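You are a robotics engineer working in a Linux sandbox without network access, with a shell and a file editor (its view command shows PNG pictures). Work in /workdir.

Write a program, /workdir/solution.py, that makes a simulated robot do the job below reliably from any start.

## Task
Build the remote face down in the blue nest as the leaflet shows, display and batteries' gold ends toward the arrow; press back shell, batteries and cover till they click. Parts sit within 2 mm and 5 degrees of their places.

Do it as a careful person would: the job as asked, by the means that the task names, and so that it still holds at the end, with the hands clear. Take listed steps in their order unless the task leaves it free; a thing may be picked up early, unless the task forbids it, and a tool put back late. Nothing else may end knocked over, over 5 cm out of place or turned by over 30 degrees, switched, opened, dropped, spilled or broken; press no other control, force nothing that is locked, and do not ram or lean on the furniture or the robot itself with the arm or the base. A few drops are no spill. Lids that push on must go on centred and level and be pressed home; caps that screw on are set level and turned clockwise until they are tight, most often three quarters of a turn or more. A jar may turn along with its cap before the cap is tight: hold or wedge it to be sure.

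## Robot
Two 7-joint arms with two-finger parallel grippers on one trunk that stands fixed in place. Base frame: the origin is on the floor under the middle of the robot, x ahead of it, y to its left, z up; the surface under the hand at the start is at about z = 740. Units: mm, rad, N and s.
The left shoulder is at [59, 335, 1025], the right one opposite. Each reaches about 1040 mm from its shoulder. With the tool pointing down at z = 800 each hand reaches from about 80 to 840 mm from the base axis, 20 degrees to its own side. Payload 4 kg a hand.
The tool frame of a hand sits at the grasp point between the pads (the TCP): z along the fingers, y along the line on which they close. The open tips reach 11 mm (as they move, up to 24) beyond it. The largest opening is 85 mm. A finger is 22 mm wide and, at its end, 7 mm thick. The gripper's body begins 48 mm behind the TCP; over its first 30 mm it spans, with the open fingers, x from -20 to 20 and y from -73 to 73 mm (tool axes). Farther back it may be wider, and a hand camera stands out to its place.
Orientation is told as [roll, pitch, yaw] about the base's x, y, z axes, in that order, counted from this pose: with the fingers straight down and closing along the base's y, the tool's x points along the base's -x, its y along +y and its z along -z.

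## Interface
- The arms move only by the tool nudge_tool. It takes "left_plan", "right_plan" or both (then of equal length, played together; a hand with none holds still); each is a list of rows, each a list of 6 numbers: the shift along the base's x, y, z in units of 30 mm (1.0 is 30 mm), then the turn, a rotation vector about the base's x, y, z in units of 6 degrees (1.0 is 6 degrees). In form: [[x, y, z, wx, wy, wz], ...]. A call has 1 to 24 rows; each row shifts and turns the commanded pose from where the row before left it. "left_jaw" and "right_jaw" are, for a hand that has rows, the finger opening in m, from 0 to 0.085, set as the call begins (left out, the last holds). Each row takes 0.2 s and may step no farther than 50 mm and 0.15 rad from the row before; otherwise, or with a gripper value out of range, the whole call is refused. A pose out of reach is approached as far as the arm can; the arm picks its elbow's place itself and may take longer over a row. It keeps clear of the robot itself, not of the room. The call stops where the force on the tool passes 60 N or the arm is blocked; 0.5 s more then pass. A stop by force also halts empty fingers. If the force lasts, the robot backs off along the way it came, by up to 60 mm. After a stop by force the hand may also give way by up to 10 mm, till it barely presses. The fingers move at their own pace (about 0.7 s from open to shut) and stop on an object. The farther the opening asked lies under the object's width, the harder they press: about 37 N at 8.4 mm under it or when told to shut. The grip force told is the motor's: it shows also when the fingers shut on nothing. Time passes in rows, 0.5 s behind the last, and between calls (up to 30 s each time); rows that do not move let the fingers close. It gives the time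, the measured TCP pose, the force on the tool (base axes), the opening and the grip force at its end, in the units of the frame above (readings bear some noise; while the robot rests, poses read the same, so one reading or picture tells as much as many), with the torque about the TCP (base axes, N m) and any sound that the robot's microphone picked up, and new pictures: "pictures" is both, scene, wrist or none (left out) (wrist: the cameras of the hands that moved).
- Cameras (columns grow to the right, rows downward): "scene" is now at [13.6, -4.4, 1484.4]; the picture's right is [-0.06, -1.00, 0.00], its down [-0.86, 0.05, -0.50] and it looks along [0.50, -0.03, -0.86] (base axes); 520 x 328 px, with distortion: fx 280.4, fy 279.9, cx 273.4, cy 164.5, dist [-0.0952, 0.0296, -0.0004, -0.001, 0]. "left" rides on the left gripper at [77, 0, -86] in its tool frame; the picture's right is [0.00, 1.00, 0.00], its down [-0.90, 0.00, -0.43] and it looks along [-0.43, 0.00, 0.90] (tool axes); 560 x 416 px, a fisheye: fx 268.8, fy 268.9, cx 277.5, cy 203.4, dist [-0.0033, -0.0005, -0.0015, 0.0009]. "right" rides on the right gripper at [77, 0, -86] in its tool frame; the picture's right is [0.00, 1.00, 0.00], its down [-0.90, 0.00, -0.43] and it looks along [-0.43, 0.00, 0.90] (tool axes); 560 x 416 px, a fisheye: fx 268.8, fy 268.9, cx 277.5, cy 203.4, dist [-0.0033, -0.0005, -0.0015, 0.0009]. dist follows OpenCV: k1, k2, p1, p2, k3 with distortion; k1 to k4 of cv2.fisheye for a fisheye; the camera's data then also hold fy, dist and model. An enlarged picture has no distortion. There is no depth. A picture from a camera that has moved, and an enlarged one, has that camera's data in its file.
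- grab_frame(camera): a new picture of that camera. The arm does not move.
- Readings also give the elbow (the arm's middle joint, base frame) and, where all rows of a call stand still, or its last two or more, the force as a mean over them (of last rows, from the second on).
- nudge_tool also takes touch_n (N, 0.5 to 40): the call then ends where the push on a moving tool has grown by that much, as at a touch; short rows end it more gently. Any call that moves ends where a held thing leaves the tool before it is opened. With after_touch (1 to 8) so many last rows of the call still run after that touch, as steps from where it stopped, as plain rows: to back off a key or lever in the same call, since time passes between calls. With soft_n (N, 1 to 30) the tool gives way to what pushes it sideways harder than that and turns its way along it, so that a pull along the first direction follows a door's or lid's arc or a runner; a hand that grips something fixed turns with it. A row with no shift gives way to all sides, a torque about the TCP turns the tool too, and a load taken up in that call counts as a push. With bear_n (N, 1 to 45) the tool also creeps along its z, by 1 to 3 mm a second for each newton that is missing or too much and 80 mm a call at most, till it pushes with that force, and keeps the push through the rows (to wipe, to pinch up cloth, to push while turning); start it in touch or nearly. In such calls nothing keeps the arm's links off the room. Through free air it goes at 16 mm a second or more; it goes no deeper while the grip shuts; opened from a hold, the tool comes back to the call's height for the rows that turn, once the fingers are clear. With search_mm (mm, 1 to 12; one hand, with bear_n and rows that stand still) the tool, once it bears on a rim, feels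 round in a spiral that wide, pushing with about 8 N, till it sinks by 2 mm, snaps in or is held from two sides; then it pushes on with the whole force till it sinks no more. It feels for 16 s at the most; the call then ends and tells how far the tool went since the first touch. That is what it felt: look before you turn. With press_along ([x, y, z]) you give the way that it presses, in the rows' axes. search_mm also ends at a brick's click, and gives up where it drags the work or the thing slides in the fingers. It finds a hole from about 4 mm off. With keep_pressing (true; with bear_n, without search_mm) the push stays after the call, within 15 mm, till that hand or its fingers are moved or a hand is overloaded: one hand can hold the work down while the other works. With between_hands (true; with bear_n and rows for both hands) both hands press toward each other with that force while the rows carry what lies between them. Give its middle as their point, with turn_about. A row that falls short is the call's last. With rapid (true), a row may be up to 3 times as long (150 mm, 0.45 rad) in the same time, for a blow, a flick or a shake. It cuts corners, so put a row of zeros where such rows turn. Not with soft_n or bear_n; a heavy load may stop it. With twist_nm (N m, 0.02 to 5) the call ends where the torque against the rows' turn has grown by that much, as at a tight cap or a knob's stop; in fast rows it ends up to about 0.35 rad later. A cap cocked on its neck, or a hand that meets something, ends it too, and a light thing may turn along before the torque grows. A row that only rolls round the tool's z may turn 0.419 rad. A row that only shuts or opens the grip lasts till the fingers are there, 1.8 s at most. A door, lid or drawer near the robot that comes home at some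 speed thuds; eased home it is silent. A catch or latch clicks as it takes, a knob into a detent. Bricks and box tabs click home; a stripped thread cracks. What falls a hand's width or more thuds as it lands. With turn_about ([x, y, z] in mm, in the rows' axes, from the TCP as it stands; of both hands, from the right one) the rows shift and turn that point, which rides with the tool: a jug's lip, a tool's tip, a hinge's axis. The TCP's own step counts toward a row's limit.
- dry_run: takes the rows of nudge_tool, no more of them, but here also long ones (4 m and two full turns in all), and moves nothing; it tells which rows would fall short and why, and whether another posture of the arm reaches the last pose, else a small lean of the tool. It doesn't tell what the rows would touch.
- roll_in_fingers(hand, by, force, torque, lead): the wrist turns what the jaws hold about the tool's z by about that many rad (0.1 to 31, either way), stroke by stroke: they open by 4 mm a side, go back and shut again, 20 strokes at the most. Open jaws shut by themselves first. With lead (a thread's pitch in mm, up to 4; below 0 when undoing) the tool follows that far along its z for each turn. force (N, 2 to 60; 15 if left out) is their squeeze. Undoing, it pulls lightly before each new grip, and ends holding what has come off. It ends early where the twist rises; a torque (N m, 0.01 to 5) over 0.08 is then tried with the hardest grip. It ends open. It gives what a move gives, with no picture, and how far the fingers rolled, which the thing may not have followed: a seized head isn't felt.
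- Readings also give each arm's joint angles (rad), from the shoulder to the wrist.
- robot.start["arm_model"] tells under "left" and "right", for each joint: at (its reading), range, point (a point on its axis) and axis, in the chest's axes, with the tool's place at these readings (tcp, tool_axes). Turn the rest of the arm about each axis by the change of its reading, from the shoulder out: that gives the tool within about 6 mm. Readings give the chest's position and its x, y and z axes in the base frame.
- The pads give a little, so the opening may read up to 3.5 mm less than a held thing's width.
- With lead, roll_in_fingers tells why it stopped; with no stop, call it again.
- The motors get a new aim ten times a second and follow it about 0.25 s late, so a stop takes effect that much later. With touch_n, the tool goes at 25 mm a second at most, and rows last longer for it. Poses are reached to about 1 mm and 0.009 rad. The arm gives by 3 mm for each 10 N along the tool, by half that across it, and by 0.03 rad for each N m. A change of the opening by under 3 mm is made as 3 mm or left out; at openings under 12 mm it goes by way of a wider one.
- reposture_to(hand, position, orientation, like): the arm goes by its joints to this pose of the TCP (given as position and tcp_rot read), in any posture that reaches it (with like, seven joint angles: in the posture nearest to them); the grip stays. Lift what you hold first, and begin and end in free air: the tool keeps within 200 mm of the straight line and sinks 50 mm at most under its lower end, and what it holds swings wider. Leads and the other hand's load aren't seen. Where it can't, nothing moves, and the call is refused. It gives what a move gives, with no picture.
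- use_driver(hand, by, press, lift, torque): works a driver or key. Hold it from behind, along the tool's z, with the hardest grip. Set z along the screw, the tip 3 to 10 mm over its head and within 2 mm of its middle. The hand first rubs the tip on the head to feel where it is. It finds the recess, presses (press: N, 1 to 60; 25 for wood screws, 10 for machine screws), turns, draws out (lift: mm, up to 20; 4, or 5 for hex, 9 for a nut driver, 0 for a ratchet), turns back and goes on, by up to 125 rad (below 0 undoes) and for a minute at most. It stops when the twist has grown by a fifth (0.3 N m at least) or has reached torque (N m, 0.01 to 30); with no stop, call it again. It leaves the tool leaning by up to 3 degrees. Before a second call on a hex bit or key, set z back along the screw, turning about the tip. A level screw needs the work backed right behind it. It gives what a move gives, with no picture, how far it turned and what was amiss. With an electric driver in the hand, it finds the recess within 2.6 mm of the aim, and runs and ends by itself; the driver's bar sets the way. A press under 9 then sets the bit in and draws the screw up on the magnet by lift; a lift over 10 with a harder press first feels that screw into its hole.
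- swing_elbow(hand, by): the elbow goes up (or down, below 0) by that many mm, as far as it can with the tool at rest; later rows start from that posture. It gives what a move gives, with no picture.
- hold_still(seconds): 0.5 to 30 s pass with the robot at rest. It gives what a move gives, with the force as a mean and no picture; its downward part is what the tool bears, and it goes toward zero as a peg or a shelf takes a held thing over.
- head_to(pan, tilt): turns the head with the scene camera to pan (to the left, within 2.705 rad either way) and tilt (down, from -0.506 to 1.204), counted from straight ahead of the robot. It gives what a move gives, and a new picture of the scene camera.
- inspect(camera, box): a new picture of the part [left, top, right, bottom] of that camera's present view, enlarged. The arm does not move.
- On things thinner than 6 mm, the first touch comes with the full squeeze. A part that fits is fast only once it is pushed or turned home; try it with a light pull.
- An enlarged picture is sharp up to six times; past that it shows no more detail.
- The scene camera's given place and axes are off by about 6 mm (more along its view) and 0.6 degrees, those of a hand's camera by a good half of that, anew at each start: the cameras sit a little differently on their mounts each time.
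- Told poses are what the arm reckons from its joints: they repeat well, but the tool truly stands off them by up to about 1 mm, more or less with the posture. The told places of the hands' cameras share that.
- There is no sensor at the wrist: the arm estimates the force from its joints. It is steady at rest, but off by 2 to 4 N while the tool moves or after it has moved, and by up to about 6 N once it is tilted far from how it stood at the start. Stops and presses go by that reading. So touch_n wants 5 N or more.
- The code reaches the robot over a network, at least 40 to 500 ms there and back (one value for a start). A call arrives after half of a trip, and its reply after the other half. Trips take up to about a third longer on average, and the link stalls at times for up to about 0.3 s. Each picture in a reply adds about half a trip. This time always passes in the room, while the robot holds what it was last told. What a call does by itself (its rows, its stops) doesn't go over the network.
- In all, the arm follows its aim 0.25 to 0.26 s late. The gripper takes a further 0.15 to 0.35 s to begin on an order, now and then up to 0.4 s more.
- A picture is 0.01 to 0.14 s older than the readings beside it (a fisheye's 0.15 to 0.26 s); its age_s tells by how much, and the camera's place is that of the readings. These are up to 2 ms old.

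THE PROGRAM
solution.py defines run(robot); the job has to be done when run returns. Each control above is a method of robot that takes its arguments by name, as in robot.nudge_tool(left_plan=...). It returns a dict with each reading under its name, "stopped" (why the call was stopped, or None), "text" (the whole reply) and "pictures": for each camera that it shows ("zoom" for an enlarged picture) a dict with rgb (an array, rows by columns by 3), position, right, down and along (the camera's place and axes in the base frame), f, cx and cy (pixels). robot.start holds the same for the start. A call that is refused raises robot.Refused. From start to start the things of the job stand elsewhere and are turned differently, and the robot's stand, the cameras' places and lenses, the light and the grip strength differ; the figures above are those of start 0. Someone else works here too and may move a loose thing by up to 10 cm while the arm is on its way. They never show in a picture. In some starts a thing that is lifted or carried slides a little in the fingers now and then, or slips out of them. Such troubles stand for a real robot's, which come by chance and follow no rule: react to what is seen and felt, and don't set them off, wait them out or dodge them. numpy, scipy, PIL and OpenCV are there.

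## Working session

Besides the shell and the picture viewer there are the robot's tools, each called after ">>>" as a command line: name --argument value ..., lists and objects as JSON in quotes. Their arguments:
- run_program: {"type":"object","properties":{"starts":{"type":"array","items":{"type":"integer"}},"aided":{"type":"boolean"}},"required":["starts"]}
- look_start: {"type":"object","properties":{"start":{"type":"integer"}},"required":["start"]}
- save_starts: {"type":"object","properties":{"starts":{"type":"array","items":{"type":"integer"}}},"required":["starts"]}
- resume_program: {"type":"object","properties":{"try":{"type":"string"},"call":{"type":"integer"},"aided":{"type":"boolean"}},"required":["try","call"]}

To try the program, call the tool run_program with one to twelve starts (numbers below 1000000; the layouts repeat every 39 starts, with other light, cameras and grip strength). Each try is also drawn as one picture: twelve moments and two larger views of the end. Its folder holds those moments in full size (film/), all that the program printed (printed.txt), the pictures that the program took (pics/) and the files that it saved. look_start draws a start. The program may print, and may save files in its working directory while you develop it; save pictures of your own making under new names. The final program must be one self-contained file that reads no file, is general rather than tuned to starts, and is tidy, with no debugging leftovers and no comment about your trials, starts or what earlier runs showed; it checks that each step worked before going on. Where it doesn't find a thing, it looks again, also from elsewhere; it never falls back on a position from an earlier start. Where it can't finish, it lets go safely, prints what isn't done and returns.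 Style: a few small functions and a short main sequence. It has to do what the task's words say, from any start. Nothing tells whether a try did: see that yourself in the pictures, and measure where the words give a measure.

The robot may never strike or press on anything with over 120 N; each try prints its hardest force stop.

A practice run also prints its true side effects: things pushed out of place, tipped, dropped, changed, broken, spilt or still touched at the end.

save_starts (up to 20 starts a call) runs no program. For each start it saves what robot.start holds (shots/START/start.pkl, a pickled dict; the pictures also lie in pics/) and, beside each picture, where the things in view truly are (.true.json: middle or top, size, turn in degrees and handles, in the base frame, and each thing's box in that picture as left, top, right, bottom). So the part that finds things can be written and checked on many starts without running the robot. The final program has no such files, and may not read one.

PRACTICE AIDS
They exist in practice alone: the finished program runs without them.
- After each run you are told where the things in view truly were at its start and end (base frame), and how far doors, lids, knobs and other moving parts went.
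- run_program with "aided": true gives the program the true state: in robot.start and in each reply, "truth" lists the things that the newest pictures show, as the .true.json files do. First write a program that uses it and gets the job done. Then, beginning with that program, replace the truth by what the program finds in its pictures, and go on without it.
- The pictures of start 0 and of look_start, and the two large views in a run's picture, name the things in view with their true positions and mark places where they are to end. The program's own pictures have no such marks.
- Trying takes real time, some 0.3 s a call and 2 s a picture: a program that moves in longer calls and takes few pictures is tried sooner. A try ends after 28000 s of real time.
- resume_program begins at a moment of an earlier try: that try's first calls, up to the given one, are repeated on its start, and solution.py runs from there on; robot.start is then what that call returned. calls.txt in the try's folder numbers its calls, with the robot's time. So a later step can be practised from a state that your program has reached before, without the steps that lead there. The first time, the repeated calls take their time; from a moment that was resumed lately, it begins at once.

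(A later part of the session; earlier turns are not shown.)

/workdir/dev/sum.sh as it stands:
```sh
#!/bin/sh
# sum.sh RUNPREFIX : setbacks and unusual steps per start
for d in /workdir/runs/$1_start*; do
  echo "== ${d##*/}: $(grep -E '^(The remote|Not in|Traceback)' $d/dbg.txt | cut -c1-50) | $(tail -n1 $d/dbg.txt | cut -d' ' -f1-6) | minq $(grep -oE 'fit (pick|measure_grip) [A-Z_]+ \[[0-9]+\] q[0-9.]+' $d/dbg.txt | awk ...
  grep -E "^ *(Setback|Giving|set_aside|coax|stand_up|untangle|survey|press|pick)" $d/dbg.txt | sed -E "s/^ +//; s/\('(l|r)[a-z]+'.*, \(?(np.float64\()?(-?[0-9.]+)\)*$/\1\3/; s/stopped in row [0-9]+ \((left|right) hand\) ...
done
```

```bash
cd /workdir; dev/sum.sh 078 2000; awk '/^locate keypad/{f=1} f' runs/078_start248/dbg.txt | grep -v "fit drift\|follow_shell" | cut -c1-200 | head -130
```

```text
== 078_start246: The remote is built. | cpu 44 MB 429 pictures 110 | minq q0.42 measure_grip COVER
set_aside(keypad) keypad:l0.2 front:r0.2 display:l0.3 keypad:l-0.0 infrared:r0.2 circuit:l-0.0 back:r0.1 press(back) first:r0.2 press(first) second:r0.3 press(second) battery:r-0.2 press(battery) 

== 078_start247: The remote is built. | cpu 65 MB 491 pictures 121 | minq q0.73 measure_grip BATTERY
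set_aside(front) front:l1.7 front:l-0.1 <left !the held thing left the tool> front:l-0.1 <left !the held thing left the tool> front:l2.0 display:l0.1 <left !the held thing left the tool> display:l3.7 keypad:l0.4 infrared:l1.2 circuit:l-0.2 back:l0.2 press(back) first:r0.5 press(first) second:r0.3 press(second) battery:r-0.4 press(battery) 

== 078_start248: Not in place: keypad, infrared window, circuit boa | cpu 73 MB 424 pictures 134 | minq q0.77 pick COVER
set_aside(battery) battery:l-0.0 front:l-0.3 untangle(circuit) set_aside(circuit) circuit:l-0.2 set_aside(keypad) keypad:r0.3 set_aside(circuit) circuit:l-0.1 set_aside(circuit) circuit:l0.1 set_aside(circuit) circuit:l-0.0 display:l2.0 set_aside(keypad) keypad:r-0.1 set_aside(keypad) keypad:r-0.1 set_aside(keypad) keypad:r-0.1 set_aside(keypad) keypad:r-0.1 set_aside(keypad) keypad:r-0.1 set_aside(keypad) keypad:r-0.1 set_aside(keypad) keypad:r-0.1 set_aside(keypad) keypad:r-0.1 set_aside(keypad) keypad:r-0.1 set_aside(keypad) keypad:r-0.1 set_aside(keypad) keypad:r-0.1 set_aside(keypad) keypad:r-0.1 set_aside(keypad) keypad:r-0.1 set_aside(keypad) keypad:r-0.1 Giving up: the keypad would not go in 

== 078_start249: The remote is built. | cpu 51 MB 425 pictures 127 | minq q0.00 pick COVER
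untangle(front) set_aside(front) front:l-0.3 front:l0.9 display:l0.6 keypad:l-0.1 infrared:r0.2 circuit:l-0.1 back:l0.1 press(back) first:r0.2 press(first) second:r0.3 press(second) battery:r-0.2 <the battery cover has moved> battery:r-0.1 press(battery) 

== 078_start250: The remote is built. | cpu 61 MB 430 pictures 151 | minq q0.67 measure_grip BATTERY
untangle(front) set_aside(front) front:l0.5 set_aside(front) front:l0.6 set_aside(front) front:l49.9 set_aside(keypad) keypad:l-0.1 front:l2.3 <left !the held thing left the tool> front:l0.7 set_aside(display) display:l-0.2 display:l0.3 keypad:l0.0 infrared:l0.7 circuit:l-0.3 back:l0.2 press(back) first:r0.3 press(first) second:r0.4 press(second) battery:r-0.2 press(battery) 

== 078_start251: The remote is built. | cpu 56 MB 430 pictures 136 | minq q0.64 measure_grip COVER
set_aside(keypad) keypad:r0.2 set_aside(front) front:l15.6 front:l-0.1 <left !the held thing left the tool> front:r-0.0 set_aside(display) display:l0.1 display:l0.3 <left !the held thing left the tool> display:l0.3 keypad:r0.0 infrared:r-0.3 circuit:l0.1 back:r-0.2 press(back) first:r0.1 press(first) second:r0.2 press(second) battery:r0.1 press(battery) 

== 078_start252: The remote is built. | cpu 50 MB 429 pictures 134 | minq q0.60 measure_grip WINDOW
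front:l0.1 set_aside(keypad) keypad:l1.3 display:l0.0 keypad:l-0.1 infrared:l1.9 circuit:l-0.4 <left !the held thing left the tool> circuit:l-0.0 circuit:l0.0 back:r0.3 press(back) first:r0.6 press(first) second:r0.4 press(second) battery:l-0.0 press(battery) 

locate keypad 
      fit check KEYPAD [92, 93] q0.95 [-304.5 -182.2  -11.7    0.1    0.3    0.7] d [-0.  -1.   0.3 -0.1  0.3  0.7]
      => keypad KEYPAD [-304.5 -182.2  -11.7    0.1    0.3    0.7] 
set_aside keypad 
  pick keypad ('right', array([-0.,  0., 23.,  0.,  0., -0.]), 42.5, np.float64(-0.1))
      fit pick KEYPAD [94] q1.00 [-304.3 -182.   -11.7    0.2    0.3    0.7] d [ 0.2  0.2 -0.   0.1  0.  -0. ]
      mv r t1130 [-304.1 -182.1   10.2    0.3    0.4    0.8] miss [ 0.   0.2 -0.4] F [0.1, 0.0, 1.4] w 48.3 0.2   
      mv r t1132 [-303.9 -182.3   10.7    0.3    0.3    0.8] miss  F [1.0, -0.2, 1.9] w 41.3 9.1   
      mv r t1138 [-303.7 -180.7   10.6    0.3    0.1    0. ] miss [0.5 0.5 3.2] F [-1.7, 0.3, 6.5] w 41.3 10.1   
      mv r t1141 [-303.8 -180.7   10.7    0.2    0.1   -0.1] miss  F [-1.1, 1.4, -0.4] w 47.5 0.1   
locate keypad 
      fit check KEYPAD [95, 96] q0.91 [-304.3 -180.8  -11.9   -0.2    0.1   -0.4] d [ 0.1  0.4  0.1 -0.3  0.1 -0.4]
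      => keypad KEYPAD [-304.3 -180.8  -11.9   -0.2    0.1   -0.4] 
set_aside keypad 
  pick keypad ('right', array([ 0. ,  0. , 17.9, 90. ,  0. ,  0. ]), 67, np.float64(-0.1))
      fit pick KEYPAD [97] q0.99 [-304.3 -180.8  -12.    -0.1    0.1   -0.3] d [ 0.1  0.  -0.   0.1 -0.   0. ]
      mv r t1161 [-304.  -180.6    5.2   90.2    0.3    0.1] miss [ 0.2  0.1 -0.1] F [-0.1, 1.5, 0.0] w 73.2 0.2   
      mv r t1163 [-304.1 -180.6    5.6   90.2    0.3    0.1] miss  F [0.4, 1.7, 1.8] w 65.1 7.3   
      mv r t1170 [-303.9 -180.8    5.7   90.2   -0.1    0.1] miss [0.5 0.3 3.1] F [-1.8, 1.6, 2.6] w 65.1 7.1 stopped in row 13 (right hand): the force on the tool changed by as much as was asked; the
      mv r t1172 [-303.9 -180.8    5.7   90.2   -0.1    0.1] miss  F [-1.6, 1.7, 2.2] w 71.6 0.1   
locate keypad 
      fit check KEYPAD [98, 99] q0.99 [-304.2 -180.4  -12.6    0.2    0.4   -0.3] d [ 0.2  0.8 -0.6 -0.   0.4 -0.3]
      => keypad KEYPAD [-304.1 -180.5  -12.     0.2    0.     0. ] 
set_aside keypad 
  pick keypad ('right', array([ 0.,  0., 23.,  0.,  0.,  0.]), 42.5, np.float64(-0.1))
      fit pick KEYPAD [100] q1.00 [-303.8 -180.8  -12.    -0.2    0.    -0. ] d [ 0.4 -0.3  0.  -0.3  0.  -0. ]
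      mv r t1193 [-303.9 -180.5   10.4   -0.2   -0.1   -0. ] miss [-0.2  0.3  0.1] F [-0.1, 1.6, 1.8] w 48.3 0.0   
      mv r t1195 [-303.9 -180.5   10.6   -0.2   -0.1   -0. ] miss  F [0.2, 1.6, 2.3] w 41.3 9.7   
      mv r t1201 [-304.5 -180.8   10.3    0.3   -0.2   -0.1] miss [0.1 0.4 2.7] F [-0.5, -0.5, 6.8] w 41.3 9.9   
      mv r t1203 [-304.7 -180.8   10.3    0.3   -0.2    0. ] miss  F [1.4, 1.7, 0.0] w 47.5 0.1   
locate keypad 
      fit check KEYPAD [101, 102] q0.94 [-304.5 -181.2  -12.     0.1   -0.     0.7] d [-0.  -0.  -0.  -0.1 -0.   0.7]
      => keypad KEYPAD [-304.5 -181.2  -12.     0.1    0.     0. ] 
set_aside keypad 
  pick keypad ('right', array([ 0.,  0., 23.,  0.,  0.,  0.]), 42.5, np.float64(-0.1))
      fit pick KEYPAD [103] q1.00 [-304.3 -180.9  -12.     0.1   -0.    -0. ] d [ 0.2  0.3  0.  -0.  -0.  -0. ]
      mv r t1220 [-304.4 -180.2   10.4    0.     0.    -0.1] miss [-0.1  0.7  0.1] F [-0.6, 2.4, 2.5] w 48.3 0.0   
      mv r t1222 [-304.5 -180.2   10.6    0.    -0.1   -0.1] miss  F [-0.2, 3.1, 2.1] w 41.3 9.6   
      mv r t1229 [-304.  -181.2   10.7    0.     0.    -0.1] miss [ 0.6 -0.   3.1] F [-0.1, 1.5, 0.6] w 41.3 9.5 stopped in row 13 (right hand): the force on the tool changed by as much as was asked; 
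      mv r t1230 [-304.  -181.2   10.7    0.     0.    -0.1] miss  F [0.4, 1.3, -0.1] w 47.5 0.1   
locate keypad 
      fit check KEYPAD [104, 105] q0.98 [-304.1 -181.2  -11.6   -0.5    0.1   -0.1] d [ 0.3 -0.   0.4 -0.7  0.1 -0.1]
      => keypad KEYPAD [-304.1 -181.2  -11.6   -0.5    0.1   -0.1] 
set_aside keypad 
  pick keypad ('right', array([ 0. ,  0. , 17.9, 90. ,  0. ,  0. ]), 67, np.float64(-0.1))
      fit pick KEYPAD [106] q0.99 [-304.2 -181.3  -11.6   -0.5    0.1   -0.1] d [-0.1 -0.1 -0.1  0.  -0.  -0. ]
      mv r t1251 [-304.5 -181.3    5.2   89.4    0.1    0.2] miss [-0.4 -0.  -0.4] F [1.0, 1.2, 0.5] w 73.2 0.1   
      mv r t1253 [-304.2 -181.3    5.9   89.4    0.1   -0.2] miss  F [-1.4, 1.5, 1.3] w 65.6 7.5   
      mv r t1260 [-304.4 -180.6    5.9   89.9   -0.1   -0.3] miss [0.1 0.6 3.4] F [1.0, 0.8, 6.5] w 65.6 8.5   
      mv r t1262 [-304.6 -180.6    6.    89.9   -0.1   -0.3] miss  F [2.0, 1.7, -0.1] w 72.1 0.0   
locate keypad 
      fit check KEYPAD [107, 108] q0.92 [-304.7 -181.   -11.9   -0.3    0.1   -1.1] d [-0.3  0.2  0.1 -0.5  0.1 -1.1]
      => keypad KEYPAD [-304.7 -181.   -11.9   -0.3    0.1   -1.1] 
set_aside keypad 
  pick keypad ('right', array([ 0. ,  0. , 17.9, 90. ,  0. ,  0. ]), 67, np.float64(-0.1))
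      fit pick KEYPAD [109] q0.99 [-304.5 -180.5  -11.9   -0.2    0.1   -1.1] d [ 0.2  0.5  0.   0.1 -0.   0. ]
      mv r t1277 [-304.3 -179.6    5.2   89.5    1.1    0.3] miss [ 0.2  0.5 -0.2] F [-2.4, 2.4, 0.4] w 72.9 0.0   
      mv r t1279 [-304.2 -179.8    5.8   90.     1.1    0.1] miss  F [-0.8, 0.1, 1.3] w 65.6 6.5   
      mv r t1286 [-304.5 -180.8    5.7   90.1    0.     0. ] miss [-0.1  0.   3. ] F [-0.5, -1.1, 0.8] w 65.6 7.2 stopped in row 13 (right hand): the force on the tool changed by as much as was asked;
      mv r t1288 [-304.5 -180.8    5.7   90.1    0.     0. ] miss  F [-0.2, -1.0, -0.3] w 72.1 0.0   
locate keypad 
      fit check KEYPAD [110, 111] q0.99 [-305.2 -181.7  -11.8   -0.2   -0.4   -0.7] d [-0.7 -0.5  0.2 -0.3 -0.4 -0.7]
      => keypad KEYPAD [-305.2 -181.7  -11.8   -0.2   -0.4   -0.7] 
set_aside keypad 
  pick keypad ('right', array([ 0. ,  0. , 17.9, 90. ,  0. ,  0. ]), 67, np.float64(-0.1))
      fit pick KEYPAD [112] q0.99 [-304.7 -181.5  -11.8   -0.3   -0.3   -0.7] d [ 0.5  0.2 -0.  -0.2  0.   0. ]
      mv r t1307 [-304.4 -181.4    5.1   89.3    0.9   -0.4] miss [ 0.4 -0.1 -0.3] F [-0.2, 0.0, -0.7] w 72.9 0.0   
      mv r t1309 [-304.8 -181.3    5.9   89.4    0.7   -0.4] miss  F [0.5, 0.6, 4.5] w 65.9 7.0   
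      mv r t1316 [-304.3 -181.2    5.9   89.9    0.1   -0.2] miss [0.1 0.  3.2] F [-0.2, 0.8, 1.5] w 65.6 7.3 stopped in row 13 (right hand): the force on the tool changed by as much as was asked; the
      mv r t1317 [-304.3 -181.2    5.9   89.9    0.    -0.2] miss  F [0.0, 1.0, 0.8] w 72.1 0.1   
locate keypad 
      fit check KEYPAD [113, 114] q0.90 [-304.9 -181.1  -12.3    0.1   -0.1   -1.6] d [-0.5  0.2 -0.3 -0.1 -0.1 -1.6]
      => keypad KEYPAD [-304.9 -181.1  -12.     0.1    0.     0. ] 
set_aside keypad 
  pick keypad ('right', array([ 0.,  0., 23.,  0.,  0.,  0.]), 42.5, np.float64(-0.1))
      fit pick KEYPAD [115] q1.00 [-303.9 -181.4  -12.     0.    -0.     0. ] d [ 0.9 -0.3  0.  -0.  -0.   0. ]
      mv r t1338 [-304.  -180.7   10.1   -0.3   -0.     0.1] miss [-0.1  0.7 -0.2] F [-0.8, 3.2, 1.0] w 49.1 0.1   
      mv r t1341 [-303.8 -181.7   10.5   -0.3   -0.     0.1] miss  F [-0.8, 2.3, 1.1] w 41.3 8.6   
      mv r t1347 [-304.3 -181.4   10.4    0.2    0.     0.1] miss [ 0.  -0.2  2.9] F [1.3, -0.7, 3.6] w 41.3 9.4 stopped in row 13 (right hand): the force on the tool changed by as much as was asked; 
      mv r t1349 [-304.3 -181.5   10.4    0.2    0.     0.1] miss  F [1.1, -0.8, 3.4] w 47.5 0.1   
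locate keypad 
      fit check KEYPAD [116, 117] q0.89 [-305.1 -181.7  -11.8   -0.4    0.2    0.9] d [-0.6 -0.5  0.2 -0.6  0.2  0.9]
      => keypad KEYPAD [-305.1 -181.7  -11.8   -0.4    0.2    0.9] 
set_aside keypad 
  pick keypad ('right', array([ 0.,  0., 23.,  0.,  0.,  0.]), 42.5, np.float64(-0.1))
      fit pick KEYPAD [118] q1.00 [-304.7 -181.7  -11.7   -0.3    0.2    0.9] d [ 0.4  0.   0.   0.1 -0.  -0. ]
      mv r t1366 [-304.8 -181.7   10.1   -0.3    0.1    0.9] miss [-0.2  0.3 -0.5] F [-0.9, 0.8, -0.5] w 48.3 0.0   
      mv r t1368 [-304.8 -182.1   10.9   -0.3    0.1    0.9] miss  F [0.6, 0.2, 0.7] w 41.3 9.3   
      mv r t1374 [-304.3 -181.5   10.5    0.2   -0.2    0. ] miss [ 0.3 -0.3  2.8] F [1.3, 1.2, 2.4] w 41.3 9.0 stopped in row 13 (right hand): the force on the tool changed by as much as was asked; t
      mv r t1376 [-304.3 -181.4   10.5    0.2   -0.2    0. ] miss  F [1.3, 1.6, 1.7] w 47.5 0.0   
locate keypad 
      fit check KEYPAD [119, 120] q1.00 [-304.7 -181.3  -11.6   -0.2    0.1   -0. ] d [-0.2 -0.1  0.4 -0.4  0.1 -0. ]
      => keypad KEYPAD [-304.7 -181.3  -11.6   -0.2    0.1   -0. ] 
set_aside keypad 
  pick keypad ('right', array([ 0. ,  0. , 17.9, 90. ,  0. ,  0. ]), 67, np.float64(-0.1))
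      fit pick KEYPAD [121] q0.99 [-305.  -181.   -11.7   -0.1    0.1   -0.1] d [-0.3  0.3 -0.1  0.1 -0.  -0. ]
      mv r t1396 [-305.  -181.     5.5   89.7    0.1    0.3] miss [-0.1 -0.  -0.1] F [-0.9, 1.8, -0.1] w 73.2 0.1   
      mv r t1398 [-305.1 -181.     5.9   89.7    0.    -0.1] miss  F [-1.6, 1.9, 4.3] w 65.1 8.0   
      mv r t1405 [-304.2 -181.1    5.8   90.2    0.    -0.2] miss [0.3 0.1 3.2] F [0.1, -0.6, 2.5] w 65.1 7.9 stopped in row 13 (right hand): the force on the tool changed by as much as was asked; the
      mv r t1407 [-304.2 -181.     5.8   90.2    0.    -0.2] miss  F [0.2, -0.6, 2.5] w 72.9 0.2   
locate keypad 
      fit check KEYPAD [122, 123] q0.91 [-304.8 -180.8  -12.7   -0.    -0.2   -1.3] d [-0.3  0.4 -0.7 -0.2 -0.2 -1.3]
      => keypad KEYPAD [-304.7 -180.9  -12.    -0.     0.     0. ] 
set_aside keypad 
  pick keypad ('right', array([ 0.,  0., 23., -0.,  0.,  0.]), 42.5, np.float64(-0.1))
      fit pick KEYPAD [124] q1.00 [-303.8 -181.3  -12.    -0.1   -0.    -0. ] d [ 0.9 -0.5  0.  -0.1 -0.  -0. ]
      mv r t1428 [-303.9 -181.4    9.9   -0.1    0.2   -0.1] miss [-0.1 -0.1 -0.4] F [-0.8, 1.9, 0.4] w 48.3 0.1   
      mv r t1430 [-303.5 -181.6   10.3   -0.2   -0.1   -0. ] miss  F [0.5, 0.6, 0.6] w 41.3 9.0   
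      mv r t1437 [-303.8 -181.3   10.5    0.3   -0.1   -0. ] miss [ 0.3 -0.1  3.2] F [0.2, 1.2, 0.7] w 41.3 8.8 stopped in row 13 (right hand): the force on the tool changed by as much as was asked; t
      mv r t1438 [-303.8 -181.3   10.5    0.3   -0.1   -0. ] miss  F [0.2, 1.1, 0.5] w 47.5 0.0   
locate keypad 
      fit check KEYPAD [125, 126] q0.91 [-304.8 -181.8  -12.2   -0.2    0.     1. ] d [-0.4 -0.6 -0.2 -0.3  0.   1. ]
      => keypad KEYPAD [-304.8 -181.8  -12.    -0.2    0.     0. ] 
set_aside keypad 
  pick keypad ('right', array([ 0.,  0., 23.,  0.,  0.,  0.]), 42.5, np.float64(-0.1))
      fit pick KEYPAD [127] q1.00 [-304.3 -181.8  -12.    -0.2   -0.    -0. ] d [ 0.4 -0.   0.  -0.1 -0.  -0. ]
      mv r t1455 [-304.2 -182.     9.9   -0.2    0.     0. ] miss [ 0.1 -0.2 -0.4] F [0.0, 1.9, 2.0] w 48.3 0.0   
      mv r t1457 [-304.2 -181.7   10.4   -0.2    0.     0. ] miss  F [0.8, 2.3, 1.3] w 41.3 9.2   
      mv r t1464 [-304.3 -180.4   10.3    0.3   -0.1    0. ] miss [-0.   0.8  2.9] F [-0.1, 2.1, 1.7] w 41.3 9.5 stopped in row 13 (right hand): the force on the tool changed by as much as was asked; 
      mv r t1465 [-304.1 -181.3   10.4    0.3   -0.1    0. ] miss  F [0.4, 1.4, 1.1] w 47.5 0.0   
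locate keypad 
      fit check KEYPAD [128, 129] q0.96 [-305.2 -181.3  -11.3   -0.3    0.2    0.1] d [-0.7 -0.1  0.7 -0.5  0.2  0.1]
      => keypad KEYPAD [-305.2 -181.3  -11.3   -0.3    0.2    0.1] 
set_aside keypad 
  pick keypad ('right', array([ 0.,  0., 23., -0.,  0., -0.]), 42.5, np.float64(-0.1))
      fit pick KEYPAD [130] q1.00 [-305.2 -181.6  -11.4   -0.3    0.2    0.1] d [-0.1 -0.3 -0.  -0.   0.  -0. ]
      mv r t1478 [-304.9 -181.8   10.6   -0.5    0.1    0.1] miss [ 0.2 -0.2 -0.3] F [1.0, 2.8, 0.3] w 48.3 0.0   
      mv r t1480 [-304.9 -181.7   10.5   -0.5    0.1    0.1] miss  F [0.9, 3.8, 0.3] w 41.3 9.1   
      mv r t1487 [-304.  -181.1   10.5   -0.    -0.1    0.1] miss [0.2 0.1 3.6] F [-1.2, 1.9, 3.1] w 41.3 9.5 stopped in row 13 (right hand): the force on the tool changed by as much as was asked; the
      mv r t1488 [-304.  -181.1   10.5   -0.    -0.1    0.1] miss  F [-1.0, 2.4, 2.4] w 47.5 0.1   
```

```bash
cd /workdir; ls; wc -l src/*
```

```text
__pycache__
build.sh
crop.py
dev
lg.sh
mos.py
pics
refit.py
resid.py
runs
shots
show.py
solution.py
src
start0
truth.py
  266 src/1_shapes.py
  284 src/2_vision.py
  146 src/3_arm.py
  378 src/4_bench.py
  589 src/5_task.py
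   97 src/9_debug.py
 1760 total
```

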